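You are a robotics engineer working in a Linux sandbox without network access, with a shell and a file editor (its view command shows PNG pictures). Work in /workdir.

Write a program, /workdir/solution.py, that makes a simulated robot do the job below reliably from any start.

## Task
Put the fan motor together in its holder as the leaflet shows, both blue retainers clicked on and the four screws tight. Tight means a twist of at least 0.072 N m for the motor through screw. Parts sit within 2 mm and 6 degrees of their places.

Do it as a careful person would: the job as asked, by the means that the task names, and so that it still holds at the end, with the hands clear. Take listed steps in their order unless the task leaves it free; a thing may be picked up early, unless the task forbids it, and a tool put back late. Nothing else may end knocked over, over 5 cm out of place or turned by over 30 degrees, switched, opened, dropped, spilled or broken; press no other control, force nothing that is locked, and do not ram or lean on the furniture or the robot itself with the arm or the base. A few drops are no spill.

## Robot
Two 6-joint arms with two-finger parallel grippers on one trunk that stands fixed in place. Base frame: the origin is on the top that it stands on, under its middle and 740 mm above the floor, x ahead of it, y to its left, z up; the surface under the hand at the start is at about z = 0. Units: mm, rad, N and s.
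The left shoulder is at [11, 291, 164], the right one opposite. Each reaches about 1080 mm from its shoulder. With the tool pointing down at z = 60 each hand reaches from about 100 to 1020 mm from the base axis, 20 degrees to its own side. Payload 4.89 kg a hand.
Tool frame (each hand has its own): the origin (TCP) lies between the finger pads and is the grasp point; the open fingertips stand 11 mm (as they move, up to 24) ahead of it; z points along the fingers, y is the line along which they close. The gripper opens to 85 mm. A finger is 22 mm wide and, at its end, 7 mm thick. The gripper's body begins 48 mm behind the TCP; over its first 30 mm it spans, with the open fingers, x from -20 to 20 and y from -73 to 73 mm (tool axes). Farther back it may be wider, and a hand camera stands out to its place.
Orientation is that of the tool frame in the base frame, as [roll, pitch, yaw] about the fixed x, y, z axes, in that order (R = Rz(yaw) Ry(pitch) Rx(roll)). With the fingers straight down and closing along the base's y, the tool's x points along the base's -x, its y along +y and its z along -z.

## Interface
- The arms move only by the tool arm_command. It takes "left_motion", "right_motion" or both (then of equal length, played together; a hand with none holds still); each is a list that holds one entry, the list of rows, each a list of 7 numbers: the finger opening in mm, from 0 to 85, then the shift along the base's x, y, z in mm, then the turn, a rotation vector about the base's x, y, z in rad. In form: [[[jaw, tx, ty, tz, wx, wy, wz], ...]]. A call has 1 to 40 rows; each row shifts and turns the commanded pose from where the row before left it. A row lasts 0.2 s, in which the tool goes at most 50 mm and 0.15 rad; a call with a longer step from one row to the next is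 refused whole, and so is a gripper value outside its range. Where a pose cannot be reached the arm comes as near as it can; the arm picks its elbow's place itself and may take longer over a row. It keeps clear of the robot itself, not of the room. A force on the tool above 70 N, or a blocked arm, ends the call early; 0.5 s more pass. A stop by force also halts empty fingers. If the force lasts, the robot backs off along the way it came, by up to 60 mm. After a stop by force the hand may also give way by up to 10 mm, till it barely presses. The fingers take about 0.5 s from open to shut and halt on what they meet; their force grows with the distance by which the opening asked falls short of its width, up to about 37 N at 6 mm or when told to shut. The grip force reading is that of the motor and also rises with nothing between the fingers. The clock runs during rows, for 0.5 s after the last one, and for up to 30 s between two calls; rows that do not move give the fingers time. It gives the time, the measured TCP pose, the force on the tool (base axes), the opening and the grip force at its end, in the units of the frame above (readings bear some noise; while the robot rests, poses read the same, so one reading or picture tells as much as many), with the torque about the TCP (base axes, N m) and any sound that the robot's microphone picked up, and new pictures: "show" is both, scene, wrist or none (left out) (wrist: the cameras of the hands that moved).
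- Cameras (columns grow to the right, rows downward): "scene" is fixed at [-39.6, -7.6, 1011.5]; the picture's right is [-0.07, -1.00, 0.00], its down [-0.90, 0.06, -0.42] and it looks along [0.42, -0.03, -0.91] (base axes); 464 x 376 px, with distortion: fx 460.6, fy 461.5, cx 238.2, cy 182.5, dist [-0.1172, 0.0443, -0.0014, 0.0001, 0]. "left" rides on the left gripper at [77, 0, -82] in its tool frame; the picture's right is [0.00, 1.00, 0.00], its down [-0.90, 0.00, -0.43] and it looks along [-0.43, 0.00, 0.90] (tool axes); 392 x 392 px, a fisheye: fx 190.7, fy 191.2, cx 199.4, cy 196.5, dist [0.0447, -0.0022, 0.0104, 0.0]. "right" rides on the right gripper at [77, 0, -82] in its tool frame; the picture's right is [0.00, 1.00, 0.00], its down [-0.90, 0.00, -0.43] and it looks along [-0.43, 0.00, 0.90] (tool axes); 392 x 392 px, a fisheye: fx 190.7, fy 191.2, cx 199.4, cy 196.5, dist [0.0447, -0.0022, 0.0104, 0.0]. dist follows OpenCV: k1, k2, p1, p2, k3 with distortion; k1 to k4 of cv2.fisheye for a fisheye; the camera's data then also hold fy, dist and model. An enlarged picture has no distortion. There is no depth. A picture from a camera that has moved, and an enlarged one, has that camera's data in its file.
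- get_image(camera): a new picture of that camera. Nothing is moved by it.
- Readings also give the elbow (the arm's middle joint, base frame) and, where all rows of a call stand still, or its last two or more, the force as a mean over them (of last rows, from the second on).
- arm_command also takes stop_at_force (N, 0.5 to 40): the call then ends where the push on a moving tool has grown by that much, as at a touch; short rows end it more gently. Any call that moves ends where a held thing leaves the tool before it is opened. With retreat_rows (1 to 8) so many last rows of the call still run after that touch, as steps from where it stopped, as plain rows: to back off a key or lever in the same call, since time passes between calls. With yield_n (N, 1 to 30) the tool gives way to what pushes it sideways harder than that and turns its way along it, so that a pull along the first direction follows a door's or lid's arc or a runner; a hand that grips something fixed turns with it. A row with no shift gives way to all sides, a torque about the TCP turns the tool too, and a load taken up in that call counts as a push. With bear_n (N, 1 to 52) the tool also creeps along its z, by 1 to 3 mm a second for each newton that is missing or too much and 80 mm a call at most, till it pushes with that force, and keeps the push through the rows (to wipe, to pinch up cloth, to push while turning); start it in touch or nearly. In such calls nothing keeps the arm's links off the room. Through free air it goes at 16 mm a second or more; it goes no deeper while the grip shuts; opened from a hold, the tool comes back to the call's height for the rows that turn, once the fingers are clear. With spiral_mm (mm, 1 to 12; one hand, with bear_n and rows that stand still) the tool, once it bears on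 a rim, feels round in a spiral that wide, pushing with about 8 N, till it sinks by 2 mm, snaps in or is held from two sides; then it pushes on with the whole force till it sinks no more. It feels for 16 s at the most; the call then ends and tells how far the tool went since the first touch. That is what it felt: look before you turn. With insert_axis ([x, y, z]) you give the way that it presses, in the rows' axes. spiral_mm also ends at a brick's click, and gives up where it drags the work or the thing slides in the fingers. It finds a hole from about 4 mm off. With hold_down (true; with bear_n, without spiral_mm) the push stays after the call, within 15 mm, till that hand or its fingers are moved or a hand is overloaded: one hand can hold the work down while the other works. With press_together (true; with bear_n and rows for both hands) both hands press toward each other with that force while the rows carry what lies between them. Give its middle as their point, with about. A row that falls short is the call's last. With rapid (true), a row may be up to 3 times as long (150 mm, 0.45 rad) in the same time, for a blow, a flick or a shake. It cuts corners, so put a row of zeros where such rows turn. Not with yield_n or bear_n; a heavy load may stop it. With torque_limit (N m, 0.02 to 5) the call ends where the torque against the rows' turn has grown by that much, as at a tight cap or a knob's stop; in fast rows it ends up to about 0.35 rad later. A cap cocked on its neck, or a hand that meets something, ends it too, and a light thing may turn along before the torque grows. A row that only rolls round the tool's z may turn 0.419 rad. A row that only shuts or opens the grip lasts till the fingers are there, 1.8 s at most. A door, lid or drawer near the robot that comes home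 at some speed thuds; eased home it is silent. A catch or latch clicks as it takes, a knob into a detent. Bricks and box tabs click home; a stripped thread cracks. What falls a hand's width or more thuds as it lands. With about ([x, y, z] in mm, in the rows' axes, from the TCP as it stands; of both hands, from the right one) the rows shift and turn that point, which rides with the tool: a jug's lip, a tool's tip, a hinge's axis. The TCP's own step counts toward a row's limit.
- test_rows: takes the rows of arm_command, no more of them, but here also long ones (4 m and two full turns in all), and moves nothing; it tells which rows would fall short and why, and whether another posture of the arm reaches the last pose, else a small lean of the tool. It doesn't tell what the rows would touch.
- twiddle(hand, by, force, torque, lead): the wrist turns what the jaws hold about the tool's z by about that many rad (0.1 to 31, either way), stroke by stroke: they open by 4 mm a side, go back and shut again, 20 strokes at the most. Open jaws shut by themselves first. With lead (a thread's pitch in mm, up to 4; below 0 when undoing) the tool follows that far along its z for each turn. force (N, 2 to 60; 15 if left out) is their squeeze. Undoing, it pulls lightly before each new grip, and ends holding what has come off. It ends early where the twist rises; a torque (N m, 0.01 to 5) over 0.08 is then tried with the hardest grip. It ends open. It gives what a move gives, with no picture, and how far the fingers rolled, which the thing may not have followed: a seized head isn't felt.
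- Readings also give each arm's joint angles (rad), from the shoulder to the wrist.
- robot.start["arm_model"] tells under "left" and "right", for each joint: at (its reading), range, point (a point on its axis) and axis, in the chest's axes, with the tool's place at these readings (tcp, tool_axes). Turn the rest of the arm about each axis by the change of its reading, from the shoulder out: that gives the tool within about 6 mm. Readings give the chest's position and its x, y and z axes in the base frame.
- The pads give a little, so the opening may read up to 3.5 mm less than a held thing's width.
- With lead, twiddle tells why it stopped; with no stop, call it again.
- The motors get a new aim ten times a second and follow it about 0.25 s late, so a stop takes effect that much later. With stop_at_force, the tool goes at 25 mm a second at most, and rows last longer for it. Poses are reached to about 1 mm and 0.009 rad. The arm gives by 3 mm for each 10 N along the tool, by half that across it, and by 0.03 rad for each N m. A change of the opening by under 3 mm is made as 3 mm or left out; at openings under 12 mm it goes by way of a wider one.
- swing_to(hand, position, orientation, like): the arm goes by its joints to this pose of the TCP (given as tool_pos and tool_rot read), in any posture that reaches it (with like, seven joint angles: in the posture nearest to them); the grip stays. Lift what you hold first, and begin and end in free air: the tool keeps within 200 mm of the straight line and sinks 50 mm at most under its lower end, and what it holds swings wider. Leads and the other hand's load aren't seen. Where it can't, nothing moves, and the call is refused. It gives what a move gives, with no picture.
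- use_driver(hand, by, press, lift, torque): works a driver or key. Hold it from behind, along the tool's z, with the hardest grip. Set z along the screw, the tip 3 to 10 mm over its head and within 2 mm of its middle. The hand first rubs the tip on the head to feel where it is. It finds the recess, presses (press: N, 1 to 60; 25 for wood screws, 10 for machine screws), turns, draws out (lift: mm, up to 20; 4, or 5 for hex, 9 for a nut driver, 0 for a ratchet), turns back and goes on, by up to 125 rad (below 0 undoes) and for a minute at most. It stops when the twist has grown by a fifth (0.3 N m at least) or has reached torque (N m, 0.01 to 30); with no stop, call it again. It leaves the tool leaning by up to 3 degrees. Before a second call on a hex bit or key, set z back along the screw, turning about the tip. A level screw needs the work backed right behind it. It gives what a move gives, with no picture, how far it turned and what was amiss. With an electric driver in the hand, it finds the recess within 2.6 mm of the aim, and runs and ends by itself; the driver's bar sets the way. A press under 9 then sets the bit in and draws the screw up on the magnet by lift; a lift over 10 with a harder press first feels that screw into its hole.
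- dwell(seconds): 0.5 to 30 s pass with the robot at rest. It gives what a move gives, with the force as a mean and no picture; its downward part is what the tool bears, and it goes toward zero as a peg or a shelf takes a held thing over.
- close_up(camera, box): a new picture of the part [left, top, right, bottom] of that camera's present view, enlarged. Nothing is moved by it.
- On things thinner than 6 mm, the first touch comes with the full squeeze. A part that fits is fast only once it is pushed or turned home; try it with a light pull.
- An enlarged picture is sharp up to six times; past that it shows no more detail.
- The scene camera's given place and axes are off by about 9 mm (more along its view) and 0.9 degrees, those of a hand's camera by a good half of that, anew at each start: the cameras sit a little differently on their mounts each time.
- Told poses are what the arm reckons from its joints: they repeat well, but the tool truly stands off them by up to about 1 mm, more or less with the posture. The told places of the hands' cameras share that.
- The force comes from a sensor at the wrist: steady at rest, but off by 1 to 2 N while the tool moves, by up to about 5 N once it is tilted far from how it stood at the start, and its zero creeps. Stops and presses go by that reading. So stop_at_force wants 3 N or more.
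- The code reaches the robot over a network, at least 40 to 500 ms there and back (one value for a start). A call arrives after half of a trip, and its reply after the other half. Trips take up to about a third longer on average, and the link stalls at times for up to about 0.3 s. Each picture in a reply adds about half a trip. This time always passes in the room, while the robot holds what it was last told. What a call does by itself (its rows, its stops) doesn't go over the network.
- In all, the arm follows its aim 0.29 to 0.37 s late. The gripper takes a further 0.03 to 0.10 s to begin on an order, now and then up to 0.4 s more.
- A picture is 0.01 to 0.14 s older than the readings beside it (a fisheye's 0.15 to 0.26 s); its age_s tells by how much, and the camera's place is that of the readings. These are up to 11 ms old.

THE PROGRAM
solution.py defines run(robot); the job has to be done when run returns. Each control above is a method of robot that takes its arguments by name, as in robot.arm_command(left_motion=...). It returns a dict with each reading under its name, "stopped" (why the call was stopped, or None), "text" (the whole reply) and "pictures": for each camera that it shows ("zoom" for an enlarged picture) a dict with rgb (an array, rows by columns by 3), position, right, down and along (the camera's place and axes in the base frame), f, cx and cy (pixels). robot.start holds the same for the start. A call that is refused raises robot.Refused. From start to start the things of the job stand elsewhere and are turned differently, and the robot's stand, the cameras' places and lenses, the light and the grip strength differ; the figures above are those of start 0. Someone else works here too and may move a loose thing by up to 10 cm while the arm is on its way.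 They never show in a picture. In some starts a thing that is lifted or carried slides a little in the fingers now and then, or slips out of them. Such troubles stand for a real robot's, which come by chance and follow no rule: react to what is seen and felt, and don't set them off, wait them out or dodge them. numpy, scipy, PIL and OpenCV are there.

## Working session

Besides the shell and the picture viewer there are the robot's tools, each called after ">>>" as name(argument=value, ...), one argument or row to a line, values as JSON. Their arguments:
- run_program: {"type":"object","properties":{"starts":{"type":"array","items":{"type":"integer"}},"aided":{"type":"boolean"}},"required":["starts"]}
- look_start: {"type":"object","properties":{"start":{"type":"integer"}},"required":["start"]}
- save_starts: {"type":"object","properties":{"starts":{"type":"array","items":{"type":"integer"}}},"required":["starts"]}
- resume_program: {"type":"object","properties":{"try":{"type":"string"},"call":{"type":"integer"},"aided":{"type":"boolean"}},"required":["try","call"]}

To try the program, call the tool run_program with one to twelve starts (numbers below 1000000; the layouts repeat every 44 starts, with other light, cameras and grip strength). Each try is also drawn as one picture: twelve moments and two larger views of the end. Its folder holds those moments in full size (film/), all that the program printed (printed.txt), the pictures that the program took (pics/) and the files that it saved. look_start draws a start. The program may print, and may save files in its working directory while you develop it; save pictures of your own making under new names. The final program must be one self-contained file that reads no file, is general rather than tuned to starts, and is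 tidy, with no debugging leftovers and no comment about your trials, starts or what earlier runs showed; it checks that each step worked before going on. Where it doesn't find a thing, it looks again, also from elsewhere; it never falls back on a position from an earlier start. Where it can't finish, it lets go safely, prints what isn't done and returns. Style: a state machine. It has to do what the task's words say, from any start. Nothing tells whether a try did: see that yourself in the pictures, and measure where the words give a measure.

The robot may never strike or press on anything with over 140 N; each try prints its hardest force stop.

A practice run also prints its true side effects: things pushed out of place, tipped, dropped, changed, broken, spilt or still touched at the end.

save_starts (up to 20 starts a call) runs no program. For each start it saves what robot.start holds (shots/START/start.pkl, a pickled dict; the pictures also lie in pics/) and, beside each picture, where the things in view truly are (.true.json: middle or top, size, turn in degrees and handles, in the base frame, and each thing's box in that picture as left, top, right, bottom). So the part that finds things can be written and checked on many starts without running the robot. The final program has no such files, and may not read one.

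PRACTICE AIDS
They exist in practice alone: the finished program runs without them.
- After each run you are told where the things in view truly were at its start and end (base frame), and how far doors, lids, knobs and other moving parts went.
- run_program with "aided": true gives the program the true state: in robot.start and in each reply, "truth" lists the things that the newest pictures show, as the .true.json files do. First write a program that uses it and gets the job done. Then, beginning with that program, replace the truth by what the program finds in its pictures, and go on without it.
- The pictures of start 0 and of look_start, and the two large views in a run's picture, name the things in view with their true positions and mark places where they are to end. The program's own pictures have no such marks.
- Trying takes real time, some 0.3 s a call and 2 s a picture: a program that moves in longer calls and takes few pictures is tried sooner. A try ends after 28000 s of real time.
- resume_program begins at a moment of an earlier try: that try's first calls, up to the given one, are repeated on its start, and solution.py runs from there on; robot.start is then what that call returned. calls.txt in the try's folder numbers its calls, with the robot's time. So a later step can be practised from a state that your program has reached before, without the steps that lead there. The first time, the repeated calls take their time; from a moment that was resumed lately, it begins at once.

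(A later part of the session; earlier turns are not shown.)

>>> run_program(
  starts=[0,1],
  aided=true,
)

```text
start 0: the program ran to its end; ended at 1240 s after 820 calls; force stops 0; side effects: none; picture: runs/021_start0/film.png
truly, at the start (base frame, mm): rear end shield middle [160.0, -6.0, 17.0], turned 100.0 degrees; wound stator middle [261.0, 200.0, 21.0], turned 173.0 degrees; front end shield middle [437.0, 94.0, 18.0], turned 31.0 degrees; motor rotor middle [377.0, 213.0, 78.0], turned 143.0 degrees; black spacer sleeve middle [234.0, -220.0, 5.0], turned 45.0 degrees; oil felt ring middle [229.0, -64.0, 5.0], turned -110.0 degrees; bronze bush middle [165.0, -142.0, 6.0], turned -128.0 degrees; red thrust washer middle [183.0, -193.0, 2.0], turned -98.0 degrees; oil felt ring middle [267.0, 92.0, 5.0], turned 158.0 degrees; bronze bush middle [448.0, -21.0, 6.0], turned 33.0 degrees; red thrust washer middle [315.0, -348.0, 2.0], turned -104.0 degrees; blue bearing retainer middle [156.0, -300.0, 5.0], turned 89.0 degrees; blue bearing retainer middle [382.0, -115.0, 5.0], turned -115.0 degrees; motor through screw middle [410.0, -190.0, 30.0], turned -90.0 degrees; motor through screw middle [410.0, -220.0, 30.0], turned -90.0 degrees; motor through screw middle [410.0, -250.0, 30.0], turned -90.0 degrees
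truly, at the end (base frame, mm): rear end shield middle [160.0, -6.0, 17.0], turned 100.0 degrees; wound stator middle [261.0, 200.0, 21.0], turned 173.0 degrees; front end shield middle [437.0, 94.0, 18.0], turned 31.0 degrees; motor rotor middle [377.0, 213.0, 78.0], turned 143.0 degrees; black spacer sleeve middle [234.0, -220.0, 5.0], turned 45.0 degrees; oil felt ring middle [229.0, -64.0, 5.0], turned -110.0 degrees; bronze bush middle [165.0, -142.0, 6.0], turned -128.0 degrees; red thrust washer middle [183.0, -193.0, 2.0], turned -98.0 degrees; oil felt ring middle [267.0, 92.0, 5.0], turned 158.0 degrees; bronze bush middle [448.0, -21.0, 6.0], turned 33.0 degrees; red thrust washer middle [315.0, -348.0, 2.0], turned -104.0 degrees; blue bearing retainer middle [156.0, -300.0, 5.0], turned 89.0 degrees; blue bearing retainer middle [382.0, -115.0, 5.0], turned -115.0 degrees; motor through screw middle [410.0, -190.0, 30.0], turned -90.0 degrees; motor through screw middle [410.0, -220.0, 30.0], turned -90.0 degrees; motor through screw middle [410.0, -250.0, 30.0], turned -90.0 degrees
find: no rear end shield is to be seen
find: no rear end shield is to be seen
find: no rear end shield is to be seen
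find: no rear end shield is to be seen
find: no rear end shield is to be seen
find: no rear end shield is to be seen
find: no rear end shield is to be seen
find: no rear end shield is to be seen
not done: rear end shield
not done: bush
not done: felt ring
not done: retainer
not done: washer
not done: stator
not done: rotor
not done: sleeve
not done: washer
not done: front end shield
not done: screw
not done: screw
not done: screw
not done: screw
not done: driver
not done: bush
not done: felt ring
not done: retainer

start 1: the program ran to its end; ended at 936 s after 686 calls; force stops 0; side effects: none; picture: runs/021_start1/film.png
truly, at the start (base frame, mm): rear end shield middle [417.0, -106.0, 17.0], turned 4.0 degrees; wound stator middle [197.0, 126.0, 21.0], turned 178.0 degrees; front end shield middle [219.0, 263.0, 18.0], turned 117.0 degrees; motor rotor middle [394.0, 26.0, 17.0], turned -99.0 degrees; black spacer sleeve middle [412.0, -278.0, 5.0], turned 112.0 degrees; oil felt ring middle [282.0, -189.0, 5.0], turned -174.0 degrees; bronze bush middle [259.0, -126.0, 6.0], turned -164.0 degrees; red thrust washer middle [195.0, -319.0, 2.0], turned -106.0 degrees; oil felt ring middle [81.0, -55.0, 5.0], turned -65.0 degrees; bronze bush middle [136.0, -61.0, 6.0], turned 146.0 degrees; red thrust washer middle [169.0, -271.0, 2.0], turned -83.0 degrees; blue bearing retainer middle [267.0, 65.0, 5.0], turned 39.0 degrees; blue bearing retainer middle [413.0, -207.0, 5.0], turned 148.0 degrees; motor through screw middle [360.0, -190.0, 30.0], turned -90.0 degrees; motor through screw middle [360.0, -220.0, 30.0], turned -90.0 degrees; motor through screw middle [360.0, -250.0, 30.0], turned -90.0 degrees
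truly, at the end (base frame, mm): rear end shield middle [270.0, -25.0, 47.0], turned 0.0 degrees; wound stator middle [269.0, -26.0, 70.0], turned -180.0 degrees; front end shield middle [219.0, 263.0, 18.0], turned 117.0 degrees; motor rotor middle [201.0, -191.0, 17.0], turned 87.0 degrees; black spacer sleeve middle [412.0, -278.0, 5.0], turned 112.0 degrees; oil felt ring middle [270.0, -25.0, 45.0], turned -159.0 degrees; bronze bush middle [343.0, -128.0, 6.0], turned -161.0 degrees; red thrust washer middle [195.0, -319.0, 2.0], turned -106.0 degrees; oil felt ring middle [81.0, -55.0, 5.0], turned -65.0 degrees; red thrust washer middle [269.0, -25.0, 56.0], turned -54.0 degrees; blue bearing retainer middle [270.0, -25.0, 51.0], turned 39.0 degrees; blue bearing retainer middle [413.0, -207.0, 5.0], turned 148.0 degrees; motor through screw middle [360.0, -190.0, 30.0], turned -90.0 degrees; motor through screw middle [360.0, -220.0, 30.0], turned -90.0 degrees; motor through screw middle [360.0, -250.0, 30.0], turned -90.0 degrees; motor through screw middle [360.0, -280.0, 30.0], turned -90.0 degrees
pick: the fingers did not close on the bush
pick: the bush is no longer where it was seen
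pick: the right hand was stopped: stopped in row 4 (right hand): the arm was blocked (forearm on something outside); the commanded pose is now the measured one
pick: the right hand was stopped: stopped in row 2 (right hand): the arm was blocked (forearm on something outside); the commanded pose is now the measured one
pick: the right hand was stopped: stopped in row 2 (right hand): the arm was blocked (forearm on something outside); the commanded pose is now the measured one
pick: the right hand was stopped: stopped in row 4 (right hand): the arm was blocked (forearm on something outside); the commanded pose is now the measured one
pick: the right hand was stopped: stopped in row 8 (right hand): the arm was blocked (forearm on something outside); the commanded pose is now the measured one
pick: the right hand was stopped: stopped in row 4 (right hand): the arm was blocked (forearm on something outside); the commanded pose is now the measured one
pick: the right hand was stopped: stopped in row 2 (right hand): the arm was blocked (forearm on something outside); the commanded pose is now the measured one
pick: the right hand was stopped: stopped in row 2 (right hand): the arm was blocked (forearm on something outside); the commanded pose is now the measured one
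not done: rotor
not done: sleeve
not done: washer
not done: front end shield
not done: screw
not done: screw
not done: screw
not done: screw
not done: driver
not done: bush
not done: felt ring
not done: retainer
```

```bash
cd /workdir; grep -v "   \. " runs/021_start0/log.txt | head -50 | cut -c1-200
```

```text
   0    0.0 == STATE SURVEY 0 rear end shield cpu 0
  24   23.1 found holder foot [320.21 -28.23   0.  ] mid [320.21 -28.23  17.5 ] yaw 0.0 tilt 0.0 sc 0.52
  35   55.6 calibrated left [-2.53  1.12 -3.62] [1.83 1.9  2.31] bias [ 0.52 -1.3   0.  ] holder [319.81 -25.28] 0.031791620941828636
  46   82.3 calibrated right [-1.29 -3.6  10.12] [1.75 6.1  5.08] bias [-0.15  0.07  0.  ] holder [320.46 -25.31] 0.11464952909004887
  51   96.0 leaflet ['leaflet foot [352.1  239.67   0.  ] mid [445.02 239.74 132.7 ] yaw 0.0 tilt 35.0 sc 0.70']
  51   96.0 found driver stand foot [ 420.78 -385.94    0.  ] mid [ 420.78 -385.94   35.  ] yaw 0.0 tilt 0.0 sc 0.48
  51   96.0 found screw block foot [ 410.5  -235.88    0.  ] mid [ 410.5  -235.88   16.  ] yaw 0.1 tilt 0.0 sc 0.96
  51   96.0 found rotor stand foot [ 554.42 -178.35    0.  ] mid [ 554.42 -178.35   20.  ] yaw 0.0 tilt 0.0 sc 0.42
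  51   96.0 found batten foot [ 305.71 -310.86    0.  ] mid [ 305.71 -310.86    4.5 ] yaw 0.0 tilt 0.0 sc 0.92
  51   96.0 found stator foot [262.67 199.36   0.  ] mid [262.67 199.36  21.  ] yaw 82.7 tilt 0.0 sc 0.90
  51   96.0 found front end shield foot [169.79  -6.53   0.  ] mid [169.79  -6.53  17.5 ] yaw 9.9 tilt 0.0 sc 0.50
  51   96.0 found rotor foot [ 295.97 -336.02   16.19] mid [ 373.96 -335.77   17.17] yaw 0.2 tilt 89.3 sc 0.40
  51   96.0 found retainer foot [ 157.22 -301.48    0.  ] mid [ 157.22 -301.48    5.5 ] yaw 0.0 tilt 0.0 sc 0.64
  51   96.0 found retainer foot [ 382.62 -117.14    0.  ] mid [ 382.62 -117.14    5.5 ] yaw 0.0 tilt 0.0 sc 0.62
  51   96.0 found felt ring foot [267.67  90.25   0.  ] mid [267.67  90.25   5.  ] yaw 0.0 tilt 0.0 sc 0.86
  51   96.0 found felt ring foot [230.18 -64.65   0.  ] mid [230.18 -64.65   5.  ] yaw 0.0 tilt 0.0 sc 0.84
  51   96.0 found washer foot [ 315.71 -349.51    0.  ] mid [ 315.71 -349.51    2.  ] yaw 0.0 tilt 0.0 sc 0.92
  51   96.0 found washer foot [ 184.09 -195.14    0.  ] mid [ 184.09 -195.14    2.  ] yaw 0.0 tilt 0.0 sc 0.87
  51   96.0 found bush foot [448.35 -21.64   0.  ] mid [448.35 -21.64   6.  ] yaw 0.0 tilt 0.0 sc 0.87
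  51   96.0 found bush foot [ 166.11 -143.11    0.  ] mid [ 166.11 -143.11    6.  ] yaw 0.0 tilt 0.0 sc 0.82
  51   96.0 found sleeve foot [ 235.27 -221.21    0.  ] mid [ 235.27 -221.21    5.  ] yaw 0.0 tilt 0.0 sc 0.63
 132  250.5 calibrated left [-3.52  2.19 -3.72] [5.12 4.8  4.19] bias [ 0.52 -1.3   0.  ] holder [319.85 -25.2 ] -0.019861532629768124
 143  279.1 calibrated right [-1.59 -2.77  9.96] [4.36 6.83 6.83] bias [-0.15  0.07  0.  ] holder [320.48 -25.26] 0.0372525216682037
 143  279.1 == STATE FIND 0 rear end shield cpu 28
 143  279.1 PRINT find: no rear end shield is to be seen
 143  279.1 == STATE RECOVER 0 rear end shield cpu 33
 144  287.3 == STATE FIND 0 rear end shield cpu 33
 240  418.3 PRINT find: no rear end shield is to be seen
 240  418.3 == STATE RECOVER 0 rear end shield cpu 39
 240  418.3 == STATE FIND 0 rear end shield cpu 39
 336  552.9 PRINT find: no rear end shield is to be seen
 336  552.9 == STATE RECOVER 0 rear end shield cpu 45
 336  552.9 == STATE FIND 0 rear end shield cpu 45
 432  687.6 PRINT find: no rear end shield is to be seen
 432  687.6 == STATE RECOVER 0 rear end shield cpu 50
 432  687.6 == STATE FIND 0 rear end shield cpu 50
 528  821.9 PRINT find: no rear end shield is to be seen
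 528  821.9 == STATE RECOVER 0 rear end shield cpu 56
 528  821.9 == STATE FIND 0 rear end shield cpu 56
 624  955.4 PRINT find: no rear end shield is to be seen
 624  955.4 == STATE RECOVER 0 rear end shield cpu 62
 624  955.4 == STATE FIND 0 rear end shield cpu 62
 720 1091.4 PRINT find: no rear end shield is to be seen
 720 1091.4 == STATE RECOVER 0 rear end shield cpu 68
 720 1091.4 == STATE FIND 0 rear end shield cpu 68
 816 1225.3 PRINT find: no rear end shield is to be seen
 816 1225.3 == STATE FINISH 0 rear end shield cpu 73
 816 1225.3 PRINT not done: rear end shield
 816 1225.3 PRINT not done: bush
 816 1225.3 PRINT not done: felt ring
```

```bash
cd /workdir; grep -v "   \. " runs/021_start1/log.txt | head -190 | cut -c1-230
```

```text
   0    0.0 == STATE SURVEY 0 rear end shield cpu 0
  24   15.2 found holder foot [268.17 -28.52   0.  ] mid [268.17 -28.52  17.5 ] yaw -0.0 tilt 0.0 sc 0.72
  35   41.2 calibrated left [1.01 4.29 0.6 ] [-4.82 -2.34  1.73] bias [-1.23  0.1   0.  ] holder [268.89 -24.47] 0.18850632885683424
  46   63.7 calibrated right [ 4.16 -0.48  2.11] [ 0.13 -0.24 -2.69] bias [0.07 0.17 0.  ] holder [268.98 -25.72] -0.12105253902982344
  51   75.9 leaflet ['leaflet foot [485.97 -25.08   0.  ] mid [578.89 -24.99 132.7 ] yaw 0.1 tilt 35.0 sc 0.86']
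  51   75.9 found driver stand foot [ 368.55 -385.39    0.  ] mid [ 368.55 -385.39   35.  ] yaw -0.0 tilt 0.0 sc 0.55
  51   75.9 found screw block foot [ 358.67 -234.69    0.  ] mid [ 358.67 -234.69   16.  ] yaw 0.0 tilt 0.0 sc 0.97
  51   75.9 found rotor stand foot [353.77 218.53   0.  ] mid [353.77 218.53  20.  ] yaw 0.0 tilt 0.0 sc 0.96
  51   75.9 found batten foot [ 253.43 -309.51    0.  ] mid [ 253.43 -309.51    4.5 ] yaw 0.0 tilt 0.0 sc 0.93
  51   75.9 found stator foot [195.25 125.26   0.  ] mid [195.25 125.26  21.  ] yaw -1.9 tilt 0.0 sc 0.66
  51   75.9 found front end shield foot [216.94 261.     0.  ] mid [216.94 261.    17.5 ] yaw 27.4 tilt 0.0 sc 0.74
  51   75.9 found rear end shield foot [ 415.44 -105.27    0.  ] mid [ 415.44 -105.27   17.  ] yaw 3.5 tilt 0.0 sc 0.69
  51   75.9 found rotor foot [469.21  11.86  16.92] mid [392.59  26.49  17.02] yaw 169.2 tilt 89.9 sc 0.50
  51   75.9 found retainer foot [265.43  64.91   0.  ] mid [265.43  64.91   5.5 ] yaw 0.0 tilt 0.0 sc 0.65
  51   75.9 found retainer foot [ 411.3  -206.84    0.  ] mid [ 411.3  -206.84    5.5 ] yaw 0.0 tilt 0.0 sc 0.56
  51   75.9 found felt ring foot [ 280.03 -189.18    0.  ] mid [ 280.03 -189.18    5.  ] yaw 0.0 tilt 0.0 sc 0.79
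  51   75.9 found felt ring foot [ 78.99 -55.19   0.  ] mid [ 78.99 -55.19   5.  ] yaw 0.0 tilt 0.0 sc 0.77
  51   75.9 found washer foot [ 192.86 -318.74    0.  ] mid [ 192.86 -318.74    2.  ] yaw 0.0 tilt 0.0 sc 0.83
  51   75.9 found washer foot [ 166.99 -271.02    0.  ] mid [ 166.99 -271.02    2.  ] yaw 0.0 tilt 0.0 sc 0.82
  51   75.9 found bush foot [ 256.82 -126.      0.  ] mid [ 256.82 -126.      6.  ] yaw 0.0 tilt 0.0 sc 0.79
  51   75.9 found bush foot [134.01 -61.46   0.  ] mid [134.01 -61.46   6.  ] yaw 0.0 tilt 0.0 sc 0.76
  51   75.9 found sleeve foot [ 411.72 -279.2     0.  ] mid [ 411.72 -279.2     5.  ] yaw 0.0 tilt 0.0 sc 0.63
  60  118.9 calibrated left [1.89 4.43 0.54] [-4.43 -6.06  5.25] bias [-1.23  0.1   0.  ] holder [269.08 -24.52] -0.02550955537753205
  71  143.1 calibrated right [ 6.58 -0.44  2.04] [ 0.11 -7.72 -5.12] bias [0.07 0.17 0.  ] holder [269.08 -25.62] -0.09709808923284469
  71  143.1 == STATE FIND 0 rear end shield cpu 24
  71  143.1 == STATE PICK 0 rear end shield cpu 24
  73  147.7 grasp right [ 415.44 -105.27   30.29] [93.45  0.  ] held [ 0.    0.   30.29] 
  74  147.7   measure rear end shield 0.71 tint [ 0.16  0.14 -0.5 ]
  74  147.7 examined rear end shield foot [ 415.66 -106.35    0.  ] mid [ 415.66 -106.35   17.  ] yaw 3.4 tilt 0.0 sc 0.69 | TRUE [417.0, -106.0, 17.0] yaw 4.0 tilt 0 z [0.0, 34.0] d=[-1.34 -0.35  0.  ]
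  76  150.7 grasp right [ 415.66 -106.35   30.29] [93.43  0.  ] held [ 0.    0.   30.29] 
  80  159.6   nominal [ 0.22  0.   30.1 ]
  81  159.6 load right in tool [-0.04  0.09 30.15] rear end shield foot [ 415.22 -106.71   53.85] mid [ 415.17 -106.62   70.85] yaw 93.3 tilt 0.3 sc 0.65 | TRUE [416.0, -106.0, 71.0] yaw 4.0 tilt 0 z [54.0, 88.0] d=[-0.83 -0.62 -0
  81  159.6 == STATE PLACE 0 rear end shield cpu 24
  83  163.4   nominal [-0.04  0.09 30.15]
  84  163.4 load right in tool [-0.09  0.08 30.19] rear end shield foot [269.75 -25.55  49.31] mid [269.87 -25.58  66.31] yaw 90.2 tilt 0.4 sc 0.65 | TRUE [271.0, -25.0, 66.0] yaw 0.0 tilt 1 z [49.0, 84.0] d=[-1.13 -0.58  0.31]
  92  175.4 lowered foot [269.13 -25.47  30.01] home [269.08 -25.62  30.  ]
  94  178.7 == STATE CONFIRM 0 rear end shield cpu 24
 100  186.6   measure rear end shield 0.64 tint [ 0.01 -0.03 -0.13]
 100  186.6 sighted rear end shield foot [268.86 -25.82  30.12] mid [268.89 -25.74  47.12] yaw -0.1 tilt 0.3 sc 0.64 miss [-0.18 -0.12  0.12] | TRUE [270.0, -25.0, 47.0] yaw 0.0 tilt 0 z [30.0, 64.0] d=[-1.11 -0.74  0.12]
 100  186.6 == STATE FIND 1 bush cpu 24
 100  186.6 == STATE PICK 1 bush cpu 24
 102  190.9 grasp right [ 256.82 -126.     30.78] [120.   0.] held [ 0.    0.   30.78] 
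 103  190.9   measure bush 0.82 tint [ 0.47  0.77 -0.96]
 103  190.9 examined bush foot [ 257.67 -126.61    0.  ] mid [ 257.67 -126.61    6.  ] yaw 0.0 tilt 0.0 sc 0.79 | TRUE [259.0, -126.0, 6.0] yaw -164.0 tilt 0 z [0.0, 12.0] d=[-1.33 -0.61  0.  ]
 105  194.0 grasp right [ 257.67 -126.61   30.78] [120.   0.] held [ 0.    0.   30.78] 
 118  212.8 PRINT pick: the fingers did not close on the bush
 118  212.8 == STATE RECOVER 1 bush cpu 25
 119  216.4 == STATE FIND 1 bush cpu 25
 119  216.4 == STATE PICK 1 bush cpu 25
 121  220.3 grasp right [ 257.67 -126.61   30.78] [120.   0.] held [ 0.    0.   30.78] 
 122  220.3   measure bush 0.05 tint [ 0.01  0.01 -0.2 ]
 122  220.3 PRINT pick: the bush is no longer where it was seen
 122  220.3 == STATE RECOVER 1 bush cpu 25
 123  223.7 == STATE FIND 1 bush cpu 25
 123  223.7 == STATE PICK 1 bush cpu 25
 125  227.5 grasp right [134.01 -61.46  30.78] [120.   0.] held [ 0.    0.   30.78] 
 126  227.5   measure bush 0.77 tint [ 0.48  0.69 -0.27]
 126  227.5 examined bush foot [135.26 -62.02   0.  ] mid [135.26 -62.02   6.  ] yaw 0.0 tilt 0.0 sc 0.76 | TRUE [136.0, -61.0, 6.0] yaw 146.0 tilt 0 z [0.0, 12.0] d=[-0.74 -1.02  0.  ]
 128  230.7 grasp right [135.26 -62.02  30.78] [120.   0.] held [ 0.    0.   30.78] 
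 137  245.8   nominal [ 0.07  0.   30.7 ]
 138  245.8 load right in tool [-0.26  0.39 30.66] bush foot [134.84 -62.3   53.94] mid [134.84 -62.31  59.94] yaw 120.2 tilt 0.2 sc 0.86 | TRUE [136.0, -62.0, 60.0] yaw 146.0 tilt 0 z [54.0, 66.0] d=[-1.16 -0.31 -0.06]
 138  245.8 == STATE PLACE 1 bush cpu 25
 140  249.5   nominal [-0.26  0.39 30.66]
 141  249.5 load right in tool [-0.58  0.01 30.62] bush foot [269.38 -24.9   79.18] mid [269.41 -24.87  85.18] yaw 89.6 tilt 0.4 sc 0.88 | TRUE [270.0, -25.0, 85.0] yaw 116.0 tilt 1 z [79.0, 91.0] d=[-0.59  0.13  0.18]
 153  266.9 lowered foot [269.14 -25.84  39.89] home [268.86 -25.82  40.  ]
 155  270.0 == STATE CONFIRM 1 bush cpu 25
 161  278.0   measure bush 0.71 tint [ 0.39  0.6  -0.41]
 161  278.0 sighted bush foot [268.63 -26.74  40.  ] mid [268.68 -26.77  46.  ] yaw -0.1 tilt 0.5 sc 0.71 miss [-0.19 -0.96 -0.  ] | TRUE [270.0, -26.0, 46.0] yaw 116.0 tilt 0 z [40.0, 52.0] d=[-1.32 -0.77 -0.  ]
 161  278.0 == STATE FIND 2 felt ring cpu 26
 161  278.0 == STATE PICK 2 felt ring cpu 26
 163  282.0 grasp right [ 280.03 -189.18   30.33] [165.   0.] held [ 0.    0.   30.33] 
 164  282.0   measure felt ring 0.84 tint [ 0.25  0.47 -0.42]
 164  282.0 examined felt ring foot [ 280.65 -189.88    0.  ] mid [ 280.65 -189.88    5.  ] yaw 0.0 tilt 0.0 sc 0.79 | TRUE [282.0, -189.0, 5.0] yaw -174.0 tilt 0 z [0.0, 10.0] d=[-1.35 -0.88  0.  ]
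 166  285.1 grasp right [ 280.65 -189.88   30.33] [165.   0.] held [ 0.    0.   30.33] 
 172  296.1   nominal [-0.09  0.   29.8 ]
 173  296.1 load right in tool [-0.39  0.59 29.79] felt ring foot [ 279.82 -190.3    54.2 ] mid [ 279.82 -190.29   59.2 ] yaw 164.9 tilt 0.2 sc 0.74 | TRUE [281.0, -190.0, 59.0] yaw -174.0 tilt 0 z [54.0, 64.0] d=[-1.18 -0.29  0.2
 173  296.1 == STATE PLACE 2 felt ring cpu 26
 175  299.8   nominal [-0.39  0.59 29.79]
 176  299.8 load right in tool [ 0.19  0.41 29.8 ] felt ring foot [269.51 -25.6   79.1 ] mid [269.52 -25.61  84.1 ] yaw 180.0 tilt 0.2 sc 0.74 | TRUE [270.0, -25.0, 84.0] yaw -159.0 tilt 0 z [79.0, 89.0] d=[-0.48 -0.61  0.1 ]
 187  316.6 lowered foot [269.6  -26.46  39.9 ] home [268.86 -25.82  40.  ]
 189  319.7 == STATE CONFIRM 2 felt ring cpu 26
 196  333.2   measure felt ring 0.69 tint [ 0.13  0.36 -0.34]
 196  333.2 sighted felt ring foot [269.31 -26.48  40.15] mid [269.3  -26.43  45.15] yaw -0.1 tilt 0.5 sc 0.69 miss [ 0.44 -0.62  0.15] | TRUE [270.0, -26.0, 45.0] yaw -159.0 tilt 0 z [40.0, 50.0] d=[-0.7  -0.43  0.15]
 196  333.2 == STATE FIND 3 retainer cpu 26
 196  333.2 == STATE PICK 3 retainer cpu 26
 198  336.7 grasp right [265.43  64.91  26.73] [-90.   0.] held [ 0.    0.   26.73] 
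 199  336.7   measure retainer 0.77 tint [-0.27 -0.27 -0.56]
 199  336.7 examined retainer foot [265.93  64.48   0.  ] mid [265.93  64.48   5.5 ] yaw 0.0 tilt 0.0 sc 0.65 | TRUE [267.0, 65.0, 5.0] yaw 39.0 tilt 0 z [0.0, 11.0] d=[-1.07 -0.52  0.5 ]
 201  339.8 grasp right [265.93  64.48  26.73] [-90.   0.] held [ 0.    0.   26.73] 
 210  355.0   nominal [ 0.28  0.   26.4 ]
 211  355.0 load right in tool [ 0.65  0.3  26.45] retainer foot [265.92  64.85  57.85] mid [265.92  64.87  63.35] yaw -90.1 tilt 0.2 sc 0.65 | TRUE [266.0, 65.0, 63.0] yaw 39.0 tilt 0 z [57.0, 69.0] d=[-0.08 -0.13  0.35]
 211  355.0 == STATE PLACE 3 retainer cpu 27
 213  358.3   nominal [ 0.65  0.3  26.45]
 214  358.3 load right in tool [ 0.91  0.25 26.49] retainer foot [268.34 -25.59  79.31] mid [268.33 -25.59  84.81] yaw -90.1 tilt 0.0 sc 0.65 | TRUE [269.0, -26.0, 85.0] yaw 39.0 tilt 0 z [79.0, 90.0] d=[-0.67  0.41 -0.19]
 220  367.8 lowered foot [269.64 -25.39  46.31] home [268.86 -25.82  46.  ]
 222  370.8 == STATE CLICK 3 retainer cpu 27
 239  396.1 == STATE CONFIRM 3 retainer cpu 27
 245  404.2   measure retainer 0.77 tint [-0.06 -0.02 -0.07]
 245  404.2 sighted retainer foot [268.96 -25.59  45.16] mid [268.98 -25.62  50.66] yaw -0.1 tilt 0.4 sc 0.77 miss [ 0.12  0.2  -0.84] | TRUE [270.0, -25.0, 51.0] yaw 39.0 tilt 0 z [45.0, 56.0] d=[-1.02 -0.62 -0.34]
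 245  404.2 == STATE FIND 4 washer cpu 27
 245  404.2 == STATE PICK 4 washer cpu 27
 247  410.3 grasp right [ 166.04 -271.97   26.73] [ 45. -15.] held [-8.21  0.   25.48] INDIRECT
 248  410.3   measure washer 0.77 tint [ 1.04  0.14 -0.7 ]
 248  410.3 examined washer foot [ 168.56 -271.76    0.  ] mid [ 168.56 -271.76    2.  ] yaw 0.0 tilt 0.0 sc 0.82 | TRUE [169.0, -271.0, 2.0] yaw -83.0 tilt 0 z [0.0, 4.0] d=[-0.44 -0.76  0.  ]
 250  414.7 grasp right [ 167.61 -272.71   26.73] [ 45. -15.] held [-8.21  0.   25.48] INDIRECT
 260  432.6   nominal [-8.46  0.   25.58]
 261  432.6 load right in tool [-8.91  0.17 25.55] washer foot [ 168.56 -271.27   58.92] mid [ 168.56 -271.28   60.92] yaw 45.0 tilt 0.2 sc 0.84 | TRUE [169.0, -271.0, 61.0] yaw -83.0 tilt 0 z [59.0, 63.0] d=[-0.44 -0.28 -0.08]
 261  432.6 == STATE PUT_ASIDE 4 washer cpu 30
 263  435.5   nominal [-8.91  0.17 25.55]
 264  435.5 load right in tool [-8.79  0.61 25.53] washer foot [ 199.95 -239.2    55.37] mid [ 199.95 -239.21   57.37] yaw 45.4 tilt 0.0 sc 0.85 | TRUE [201.0, -239.0, 58.0] yaw -83.0 tilt 0 z [55.0, 60.0] d=[-1.05 -0.21 -0.63]
 273  450.2 lowered foot [ 199.81 -239.91   -0.23] home [ 200. -240.    0.]
 275  453.1 == STATE PICK 4 washer cpu 30
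 276  453.1   test right hand would fall short: row 5 (row 5: the arm would meet the robot's body; short by 25.0 mm and 0.0 rad; no clear posture reaches the last pose from here; it does with the tool turned by [-0.262,
 277  453.1   test right hand would fall short: row 5 (row 5: the arm would meet the robot's body; short by 25.0 mm and 0.0 rad; no clear posture reaches the last pose from here; it does with the tool turned by [-0.262,
 278  453.1   test right hand would fall short: row 7 (row 7: the arm would meet the robot's body; short by 25.0 mm and 0.0 rad; no clear posture reaches the last pose from here; it does with the tool turned by [-0.262,
 279  453.1   test right hand would fall short: row 5 (row 5: the arm would meet the robot's body; short by 25.0 mm and 0.0 rad; no clear posture reaches the last pose from here; it does with the tool turned by [-0.262,
 280  453.1   test right hand would fall short: row 5 (row 5: the arm would meet the robot's body; short by 25.0 mm and 0.0 rad; no clear posture reaches the last pose from here; it does with the tool turned by [-0.262,
 281  453.1   test right hand would fall short: row 7 (row 7: the arm would meet the robot's body; short by 25.0 mm and 0.0 rad; no clear posture reaches the last pose from here; it does with the tool turned by [-0.262,
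 282  453.1   test right hand would fall short: row 5 (row 5: the arm would meet the robot's body; short by 25.0 mm and 0.0 rad; no clear posture reaches the last pose from here; it does with the tool turned by [-0.227,
 283  453.1   test right hand would fall short: row 5 (row 5: the arm would meet the robot's body; short by 25.0 mm and 0.0 rad; no clear posture reaches the last pose from here; it does with the tool turned by [-0.227,
 284  453.1   test right hand would fall short: row 7 (row 7: the arm would meet the robot's body; short by 25.0 mm and 0.0 rad; no clear posture reaches the last pose from here; it does with the tool turned by [-0.227,
 285  453.1   test right hand would fall short: row 5 (row 5: the arm would meet the robot's body; short by 25.0 mm and 0.0 rad; no clear posture reaches the last pose from here; it does with the tool turned by [-0.07, 
 286  453.1   test right hand would fall short: row 5 (row 5: the arm would meet the robot's body; short by 25.0 mm and 0.0 rad; no clear posture reaches the last pose from here; it does with the tool turned by [-0.07, 
 287  453.1   test right hand would fall short: row 7 (row 7: the arm would meet the robot's body; short by 25.0 mm and 0.0 rad; no clear posture reaches the last pose from here; it does with the tool turned by [-0.07, 
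 288  453.1   test right hand would fall short: row 5 (row 5: the arm would meet the robot's body; short by 41.0 mm and 0.0 rad; no clear posture reaches the last pose from here; it does with the tool turned by [-0.262,
 289  453.1   test right hand would fall short: row 5 (row 5: the arm would meet the robot's body; short by 41.0 mm and 0.0 rad; no clear posture reaches the last pose from here; it does with the tool turned by [-0.262,
 290  453.1   test right hand would fall short: row 7 (row 7: the arm would meet the robot's body; short by 41.0 mm and 0.0 rad; no clear posture reaches the last pose from here; it does with the tool turned by [-0.262,
 291  453.1   test right hand would fall short: row 7 (row 7: the arm would meet the robot's body; short by 25.0 mm and 0.0 rad; no clear posture reaches the last pose from here; it does with the tool turned by [0.0, -0
 292  453.1   test right hand would fall short: row 7 (row 7: the arm would meet the robot's body; short by 25.0 mm and 0.0 rad; no clear posture reaches the last pose from here; it does with the tool turned by [0.0, -0
 293  453.1   test right hand would fall short: row 7 (row 7: the arm would meet the robot's body; short by 25.0 mm and 0.0 rad; no clear posture reaches the last pose from here; it does with the tool turned by [0.0, -0
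 294  453.1   test right hand would fall short: row 7 (row 7: the arm would meet the robot's body; short by 26.0 mm and 0.0 rad; no clear posture reaches the last pose from here; it does with the tool turned by [-0.262,
 295  453.1   test right hand would fall short: row 7 (row 7: the arm would meet the robot's body; short by 26.0 mm and 0.0 rad; no clear posture reaches the last pose from here; it does with the tool turned by [-0.262,
 296  453.1   test right hand would fall short: row 7 (row 7: the arm would meet the robot's body; short by 26.0 mm and 0.0 rad; no clear posture reaches the last pose from here; it does with the tool turned by [-0.262,
 297  453.1   test right hand would fall short: row 7 (row 7: the arm would meet the robot's body; short by 25.0 mm and 0.0 rad; no clear posture reaches the last pose from here; it does with the tool turned by [0.07, -
 298  453.1   test right hand would fall short: row 7 (row 7: the arm would meet the robot's body; short by 25.0 mm and 0.0 rad; no clear posture reaches the last pose from here; it does with the tool turned by [0.07, -
 299  453.1   test right hand would fall short: row 7 (row 7: the arm would meet the robot's body; short by 25.0 mm and 0.0 rad; no clear posture reaches the last pose from here; it does with the tool turned by [0.07, -
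 300  453.1   test right hand would fall short: row 7 (row 7: the arm would meet the robot's body; short by 26.0 mm and 0.0 rad; no clear posture reaches the last pose from here; it does with the tool turned by [-0.244,
 301  453.1   test right hand would fall short: row 7 (row 7: the arm would meet the robot's body; short by 26.0 mm and 0.0 rad; no clear posture reaches the last pose from here; it does with the tool turned by [-0.244,
 302  453.1   test right hand would fall short: row 7 (row 7: the arm would meet the robot's body; short by 26.0 mm and 0.0 rad; no clear posture reaches the last pose from here; it does with the tool turned by [-0.244,
 303  453.1   test right hand would fall short: row 7 (row 7: the arm would meet the robot's body; short by 26.0 mm and 0.0 rad; no clear posture reaches the last pose from here; it does with the tool turned by [0.122, 
 304  453.1   test right hand would fall short: row 7 (row 7: the arm would meet the robot's body; short by 26.0 mm and 0.0 rad; no clear posture reaches the last pose from here; it does with the tool turned by [0.122, 
 305  453.1   test right hand would fall short: row 7 (row 7: the arm would meet the robot's body; short by 26.0 mm and 0.0 rad; no clear posture reaches the last pose from here; it does with the tool turned by [0.122, 
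 306  453.1   test right hand would fall short: row 7 (row 7: the arm would meet the robot's body; short by 26.0 mm and 0.0 rad; no clear posture reaches the last pose from here; it does with the tool turned by [-0.227,
 307  453.1   test right hand would fall short: row 7 (row 7: the arm would meet the robot's body; short by 26.0 mm and 0.0 rad; no clear posture reaches the last pose from here; it does with the tool turned by [-0.227,
 308  453.1   test right hand would fall short: row 7 (row 7: the arm would meet the robot's body; short by 26.0 mm and 0.0 rad; no clear posture reaches the last pose from here; it does with the tool turned by [-0.227,
 309  453.1   test right hand would fall short: row 7 (row 7: the arm would meet the robot's body; short by 26.0 mm and 0.0 rad; no clear posture reaches the last pose from here; it does with the tool turned by [0.0, -0
 310  453.1   test right hand would fall short: row 7 (row 7: the arm would meet the robot's body; short by 26.0 mm and 0.0 rad; no clear posture reaches the last pose from here; it does with the tool turned by [0.0, -0
 311  453.1   test right hand would fall short: row 7 (row 7: the arm would meet the robot's body; short by 26.0 mm and 0.0 rad; no clear posture reaches the last pose from here; it does with the tool turned by [0.0, -0
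 312  453.1   test right hand would fall short: row 7 (row 7: the arm would meet the robot's body; short by 27.0 mm and 0.0 rad; no clear posture reaches the last pose from here; it does with the tool turned by [-0.192,
 313  453.1   test right hand would fall short: row 7 (row 7: the arm would meet the robot's body; short by 27.0 mm and 0.0 rad; no clear posture reaches the last pose from here; it does with the tool turned by [-0.192,
 314  453.1   test right hand would fall short: row 7 (row 7: the arm would meet the robot's body; short by 27.0 mm and 0.0 rad; no clear posture reaches the last pose from here; it does with the tool turned by [-0.192,
 315  453.1   test right hand would fall short: row 9 (row 9: the arm would meet the robot's body; short by 26.0 mm and 0.0 rad; no clear posture reaches the last pose from here; it does with the tool turned by [0.07, -
 316  453.1   test right hand would fall short: row 9 (row 9: the arm would meet the robot's body; short by 26.0 mm and 0.0 rad; no clear posture reaches the last pose from here; it does with the tool turned by [0.07, -
 317  453.1   test right hand would fall short: row 9 (row 9: the arm would meet the robot's body; short by 26.0 mm and 0.0 rad; no clear posture reaches the last pose from here; it does with the tool turned by [0.07, -
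 318  453.1   test right hand would fall short: row 9 (row 9: the arm would meet the robot's body; short by 27.0 mm and 0.0 rad; no clear posture reaches the last pose from here; it does with the tool turned by [-0.122,
 319  453.1   test right hand would fall short: row 9 (row 9: the arm would meet the robot's body; short by 27.0 mm and 0.0 rad; no clear posture reaches the last pose from here; it does with the tool turned by [-0.122,
 320  453.1   test right hand would fall short: row 9 (row 9: the arm would meet the robot's body; short by 27.0 mm and 0.0 rad; no clear posture reaches the last pose from here; it does with the tool turned by [-0.122,
 321  453.1   test right hand would fall short: row 9 (row 9: the arm would meet the robot's body; short by 27.0 mm and 0.0 rad; no clear posture reaches the last pose from here; it does with the tool turned by [-0.07, 
 322  453.1   test right hand would fall short: row 9 (row 9: the arm would meet the robot's body; short by 27.0 mm and 0.0 rad; no clear posture reaches the last pose from here; it does with the tool turned by [-0.07, 
 323  453.1   test right hand would fall short: row 9 (row 9: the arm would meet the robot's body; short by 27.0 mm and 0.0 rad; no clear posture reaches the last pose from here; it does with the tool turned by [-0.07, 
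 324  453.1   test right hand would fall short: row 9 (row 9: the arm would meet the robot's body; short by 27.0 mm and 0.0 rad; no clear posture reaches the last pose from here; it does with the tool turned by [0.0, 0.
 325  453.1   test right hand would fall short: row 9 (row 9: the arm would meet the robot's body; short by 27.0 mm and 0.0 rad; no clear posture reaches the last pose from here; it does with the tool turned by [0.0, 0.
 326  453.1   test right hand would fall short: row 9 (row 9: the arm would meet the robot's body; short by 27.0 mm and 0.0 rad; no clear posture reaches the last pose from here; it does with the tool turned by [0.0, 0.
 327  453.1   test right hand would fall short: row 9 (row 9: the arm would meet the robot's body; short by 27.0 mm and 0.0 rad; no clear posture reaches the last pose from here; it does with the tool turned by [0.07, 0
 328  453.1   test right hand would fall short: row 9 (row 9: the arm would meet the robot's body; short by 27.0 mm and 0.0 rad; no clear posture reaches the last pose from here; it does with the tool turned by [0.07, 0
 329  453.1   test right hand would fall short: row 9 (row 9: the arm would meet the robot's body; short by 27.0 mm and 0.0 rad; no clear posture reaches the last pose from here; it does with the tool turned by [0.07, 0
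 330  453.1   test right hand would fall short: row 11 (row 11: the arm would meet the robot's body; short by 29.0 mm and 0.0 rad; no clear posture reaches the last pose from here; it does with the tool turned by [0.14,
 331  453.1   test right hand would fall short: row 11 (row 11: the arm would meet the robot's body; short by 29.0 mm and 0.0 rad; no clear posture reaches the last pose from here; it does with the tool turned by [0.14,
 332  453.1   test right hand would fall short: row 11 (row 11: the arm would meet the robot's body; short by 29.0 mm and 0.0 rad; no clear posture reaches the last pose from here; it does with the tool turned by [0.14,
 333  453.1   test right hand would fall short: row 9 (row 9: the arm would meet the robot's body; short by 26.0 mm and 0.0 rad; no clear posture reaches the last pose from here; it does with the tool turned by [0.122, 
 334  453.1   test right hand would fall short: row 9 (row 9: the arm would meet the robot's body; short by 26.0 mm and 0.0 rad; no clear posture reaches the last pose from here; it does with the tool turned by [0.122, 
 335  453.1   test right hand would fall short: row 9 (row 9: the arm would meet the robot's body; short by 26.0 mm and 0.0 rad; no clear posture reaches the last pose from here; it does with the tool turned by [0.122, 
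 340  477.6   test left hand would fall short: row 10, 11 (row 10: the arm would meet the other arm; short by 51.0 mm and 0.0 rad; another posture of the arm reaches the last pose)
 341  477.6   test left hand would fall short: row 10, 11 (row 10: the arm would meet the other arm; short by 51.0 mm and 0.0 rad; another posture of the arm reaches the last pose)
 342  477.6   test left hand would fall short: row 11, 12 (row 11: the arm would meet the other arm; short by 51.0 mm and 0.0 rad; another posture of the arm reaches the last pose)
 347  487.3   test left hand would fall short: row 9, 10, 11 (row 9: the arm would meet the other arm; short by 4.0 mm and 0.0 rad; no clear posture reaches the last pose from here; it does with the tool turned by [-0.1
 348  487.3   test left hand would fall short: row 9, 10, 11 (row 9: the arm would meet the other arm; short by 4.0 mm and 0.0 rad; no clear posture reaches the last pose from here; it does with the tool turned by [-0.1
 349  487.3   test left hand would fall short: row 10, 11, 12 (row 10: the arm would meet the other arm; short by 4.0 mm and 0.0 rad; no clear posture reaches the last pose from here; it does with the tool turned by [-0
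 350  487.3   test right hand would fall short: row 11 (row 11: the arm would meet the robot's body; short by 26.0 mm and 0.0 rad; no clear posture reaches the last pose from here; it does with the tool turned by [0.0, 
 351  487.3   test right hand would fall short: row 11 (row 11: the arm would meet the robot's body; short by 26.0 mm and 0.0 rad; no clear posture reaches the last pose from here; it does with the tool turned by [0.0, 
 352  487.3   test right hand would fall short: row 11 (row 11: the arm would meet the robot's body; short by 26.0 mm and 0.0 rad; no clear posture reaches the last pose from here; it does with the tool turned by [0.0, 
 357  497.4   test left hand would fall short: row 10, 11 (row 10: the arm would meet the other arm; short by 17.0 mm and 0.0 rad; no clear posture reaches the last pose from here; it does with the tool turned by [-0.22
 358  497.4   test left hand would fall short: row 10, 11 (row 10: the arm would meet the other arm; short by 17.0 mm and 0.0 rad; no clear posture reaches the last pose from here; it does with the tool turned by [-0.22
 359  497.4   test left hand would fall short: row 11, 12 (row 11: the arm would meet the other arm; short by 17.0 mm and 0.0 rad; no clear posture reaches the last pose from here; it does with the tool turned by [-0.22
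 364  507.0   test left hand would fall short: row 10, 11 (row 10: the arm would meet the other arm; short by 79.0 mm and 0.0 rad; another posture of the arm reaches the last pose)
 365  507.0   test left hand would fall short: row 10, 11 (row 10: the arm would meet the other arm; short by 79.0 mm and 0.0 rad; another posture of the arm reaches the last pose)
 366  507.0   test left hand would fall short: row 11, 12 (row 11: the arm would meet the other arm; short by 79.0 mm and 0.0 rad; another posture of the arm reaches the last pose)
 371  516.9   test left hand would fall short: row 9, 10, 11 (row 9: the arm would meet the other arm; short by 25.0 mm and 0.0 rad; no clear posture reaches the last pose from here; it does with the tool turned by [0.0
 372  516.9   test left hand would fall short: row 9, 10, 11 (row 9: the arm would meet the other arm; short by 25.0 mm and 0.0 rad; no clear posture reaches the last pose from here; it does with the tool turned by [0.0
 373  516.9   test left hand would fall short: row 10, 11, 12 (row 10: the arm would meet the other arm; short by 25.0 mm and 0.0 rad; no clear posture reaches the last pose from here; it does with the tool turned by [0
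```

```bash
cd /workdir; grep -v "   \. \|  test \|nominal" runs/021_start1/log.txt | awk '$1>372' | head -48 | cut -c1-200; grep "blocked" runs/021_start1/log.txt | head -4 | cut -c1-170; sed -n '/ 106 /,/ 119 /p' runs/021_start1/log.txt | head -16 | cut -c1-150
```

```text
 382  534.9 grasp left [ 199.81 -239.91   24.95] [-120.11    0.  ] held [ 0.    0.   24.95] 
 383  534.9   measure washer 0.83 tint [ 1.09  0.18 -1.04]
 383  534.9 examined washer foot [ 200.06 -240.74    0.  ] mid [ 200.06 -240.74    2.  ] yaw 0.0 tilt 0.0 sc 1.00 | TRUE [201.0, -240.0, 2.0] yaw -83.0 tilt 0 z [0.0, 4.0] d=[-0.94 -0.74  0.  ]
 441  560.8 grasp left [ 200.06 -240.74   24.95] [-120.    0.] held [ 0.    0.   24.95] 
 457  585.5 load left in tool [ 0.04 -0.07 24.19] washer foot [ 200.11 -240.64   59.71] mid [ 200.1  -240.65   61.71] yaw -119.8 tilt 0.4 sc 0.85 | TRUE [201.0, -240.0, 62.0] yaw -83.0 tilt 0 z [60.0,
 457  585.5 == STATE PLACE 4 washer cpu 36
 460  589.6 load left in tool [ 0.28 -0.11 24.2 ] washer foot [268.38 -26.16  79.4 ] mid [268.38 -26.15  81.4 ] yaw -90.2 tilt 0.1 sc 0.80 | TRUE [269.0, -26.0, 81.0] yaw -54.0 tilt 0 z [79.0, 83.0] d
 469  602.3 lowered foot [269.28 -25.86  55.3 ] home [268.86 -25.82  54.5 ]
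 471  605.2 == STATE CONFIRM 4 washer cpu 36
 477  613.0   measure washer 0.74 tint [ 1.23  0.39 -0.56]
 477  613.0 sighted washer foot [268.9  -25.79  54.56] mid [268.9  -25.79  56.56] yaw -0.1 tilt 0.2 sc 0.74 miss [0.03 0.03 0.06] | TRUE [270.0, -25.0, 56.0] yaw -54.0 tilt 0 z [54.0, 58.0] d=[-1.1  -
 477  613.0 == STATE FIND 5 stator cpu 36
 477  613.0 == STATE PICK 5 stator cpu 36
 479  617.2 grasp left [195.25 125.26  35.54] [-1.86  0.  ] held [ 0.    0.   35.54] 
 480  617.2   measure stator 0.82 tint [ 0.82  0.72 -0.87]
 480  617.2 examined stator foot [196.05 124.58   0.  ] mid [196.05 124.58  21.  ] yaw -2.1 tilt 0.0 sc 0.66 | TRUE [197.0, 126.0, 21.0] yaw 178.0 tilt 0 z [0.0, 42.0] d=[-0.95 -1.42  0.  ]
 482  620.1 grasp left [196.05 124.58  35.54] [-2.09  0.  ] held [ 0.    0.   35.54] 
 493  637.6 load left in tool [-0.02  0.32 35.74] stator foot [196.17 125.25  50.26] mid [196.21 125.24  71.26] yaw -2.2 tilt 0.1 sc 0.82 | TRUE [197.0, 126.0, 71.0] yaw 178.0 tilt 0 z [50.0, 92.0] d=
 493  637.6 == STATE PLACE 5 stator cpu 36
 496  641.5 load left in tool [-0.52  0.13 35.67] stator foot [269.35 -26.42  78.93] mid [269.39 -26.35  99.93] yaw -0.1 tilt 0.2 sc 0.85 | TRUE [269.0, -26.0, 100.0] yaw 180.0 tilt 0 z [79.0, 121.0] 
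 504  654.0 lowered foot [269.09 -26.59  49.03] home [268.86 -25.82  49.  ]
 506  657.0 == STATE CONFIRM 5 stator cpu 36
 512  665.0   measure stator 0.87 tint [ 0.66  0.69 -0.47]
 512  665.0 sighted stator foot [268.29 -26.21  49.37] mid [268.35 -26.26  70.37] yaw -0.1 tilt 0.2 sc 0.87 miss [-0.51 -0.44  0.37] | TRUE [269.0, -26.0, 70.0] yaw -180.0 tilt 0 z [49.0, 91.0] d=[-0.
 512  665.0 == STATE FIND 6 rotor cpu 36
 512  665.0 == STATE PICK 6 rotor cpu 36
 516  680.1 grasp right [357.25  33.23  29.55] [169.2    0.08] held [114.     0.    12.48] INDIRECT
 517  680.1   measure rotor 0.62 tint [0.12 0.08 0.01]
 520  683.3 examined rotor foot [470.18  12.97  16.24] mid [393.24  25.8   16.58] yaw 174.0 tilt 89.8 sc 0.50 | TRUE [394.0, 26.0, 17.0] yaw -99.0 tilt 90 z [0.0, 35.0] d=[-0.76 -0.2  -0.42]
 522  686.6 grasp right [357.78  31.71  29.21] [170.53   0.25] held [114.     0.    12.48] INDIRECT
 532  702.0 load right in tool [113.7    0.07  13.49] rotor foot [469.77  12.08  70.17] mid [392.85  24.97  70.69] yaw -150.4 tilt 89.6 sc 0.63 | TRUE [393.0, 25.0, 72.0] yaw -99.0 tilt 90 z [54.0, 89
 532  702.0 == STATE PUT_ASIDE 6 rotor cpu 38
 535  710.0 load right in tool [114.07   0.1   13.6 ] rotor foot [ 120.86 -199.43   72.57] mid [ 198.86 -199.4    72.55] yaw -91.5 tilt 90.0 sc 0.65 | TRUE [200.0, -199.0, 73.0] yaw 90.0 tilt 90 z [55
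 545  726.2 lowered foot [ 121.71 -200.03   17.43] home [ 122. -200.   17.]
 547  729.4 == STATE PICK 6 rotor cpu 38
 549  732.9 grasp right [ 244.54 -199.84   25.82] [  0.09 -45.  ] held [80.61  0.   93.09] 
 550  732.9   measure rotor 0.43 tint [ 0.05  0.03 -0.55]
 553  736.0 examined rotor foot [ 121.95 -187.03   17.4 ] mid [ 199.83 -191.35   17.19] yaw -176.8 tilt 90.2 sc 1.00 | TRUE [201.0, -191.0, 17.0] yaw 87.0 tilt 90 z [-7.0, 41.0] d=[-1.17 -0.35  0.19]
 555  738.9 grasp right [ 244.61 -193.84   25.9 ] [ -3.18 -45.15] held [80.61  0.   93.09] 
 556  738.9   measure rotor 0.65 tint [ 0.05  0.03 -0.55]
 556  738.9 examined rotor foot [ 121.84 -186.79   17.26] mid [ 199.71 -191.26   17.27] yaw -71.6 tilt 90.0 sc 1.00 | TRUE [201.0, -191.0, 17.0] yaw 87.0 tilt 90 z [-7.0, 41.0] d=[-1.29 -0.26  0.27]
 558  741.8 grasp right [ 244.46 -193.82   26.1 ] [ -3.28 -44.99] held [80.61  0.   93.09] 
 569  757.9 PRINT pick: the right hand was stopped: stopped in row 4 (right hand): the arm was blocked (forearm on something outside); the commanded pose is now the measured one
 569  757.9 == STATE RECOVER 6 rotor cpu 38
 570  761.3 == STATE FIND 6 rotor cpu 38
 570  761.3 == STATE PICK 6 rotor cpu 38
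 572  764.7 grasp right [ 244.46 -193.82   26.1 ] [ -3.28 -44.99] held [80.61  0.   93.09] 
 573  764.7   measure rotor 0.67 tint [ 0.05  0.03 -0.54]
 569  757.9    . arm r 27 {'stop_at_force': 4} [ 244.2 -187.    54.6] F [ 0.3  1.  -1.8] w 23.5 g 0.1 the arm was blocked (forearm on something outside)  
 569  757.9 PRINT pick: the right hand was stopped: stopped in row 4 (right hand): the arm was blocked (forearm on something outside); the commanded pose is now the measu
 581  776.7    . arm r 2  [ 245.9 -188.3   56.9] F [ 0.5  0.8 -1.5] w 23.5 g 0.1 the arm was blocked (forearm on something outside)  
 581  776.7 PRINT pick: the right hand was stopped: stopped in row 2 (right hand): the arm was blocked (forearm on something outside); the commanded pose is now the measu
 106  195.2    . arm r 2  [ 258.6 -126.3   85.1] F [-0.2 -0.9 -0.2] w 23.1 g 0.1   
 107  196.4    . arm r 2  [ 257.2 -126.9   85.3] F [-0.1 -1.1 -0.1] w 23.1 g 0.0   
 108  197.7    . arm r 2  [ 257.3 -126.9   85.2] F [ 0.  -0.6 -0.1] w 23.1 g 0.0   
 109  198.9    . arm r 2  [ 258.5 -126.4   85.1] F [-0.2 -1.1  0. ] w 23.1 g 0.0   
 110  200.1    . arm r 2  [ 257.1 -127.1   85.2] F [ 0.2 -0.8  0.2] w 23.1 g 0.0   
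 111  202.8    . arm r 9 {'stop_at_force': 5} [ 257.8 -126.2   43.2] F [ 0.  -0.6  0.7] w 23.1 g 0.3   
 112  204.0    . arm r 2  [ 258.1 -126.2   42.3] F [ 0.  -0.7  0.1] w 23.1 g 0.1   
 113  205.2    . arm r 2  [ 258.  -126.3   42.1] F [-0.2 -0.5  0.1] w 23.1 g 0.1   
 114  206.4    . arm r 2  [ 257.4 -127.4   43. ] F [ 0.2 -0.8 -0.1] w 23.1 g 0.0   
 115  207.7    . arm r 2  [ 258.  -126.5   43.1] F [-0.2 -0.7 -0.2] w 23.1 g 0.1   
 116  208.9    . arm r 2  [ 257.8 -126.3   41.9] F [-0.3 -0.6 -0.3] w 23.1 g 0.1   
 117  211.3    . arm r 8 {'stop_at_force': 4} [ 257.9 -126.2   30.9] F [-0.3 -0.6  0.3] w 23.1 g 0.1   
 118  212.8    . arm r 2  [ 257.9 -126.1   30.9] F [ 0.1 -0.9  0.2] w 0.0 g 33.4   
 118  212.8 PRINT pick: the fingers did not close on the bush
 118  212.8 == STATE RECOVER 1 bush cpu 25
 119  216.4    . arm r 14  [ 257.5 -126.4  224.9] F [-0.4 -0.9 -0.2] w 0.0 g 33.4   
```

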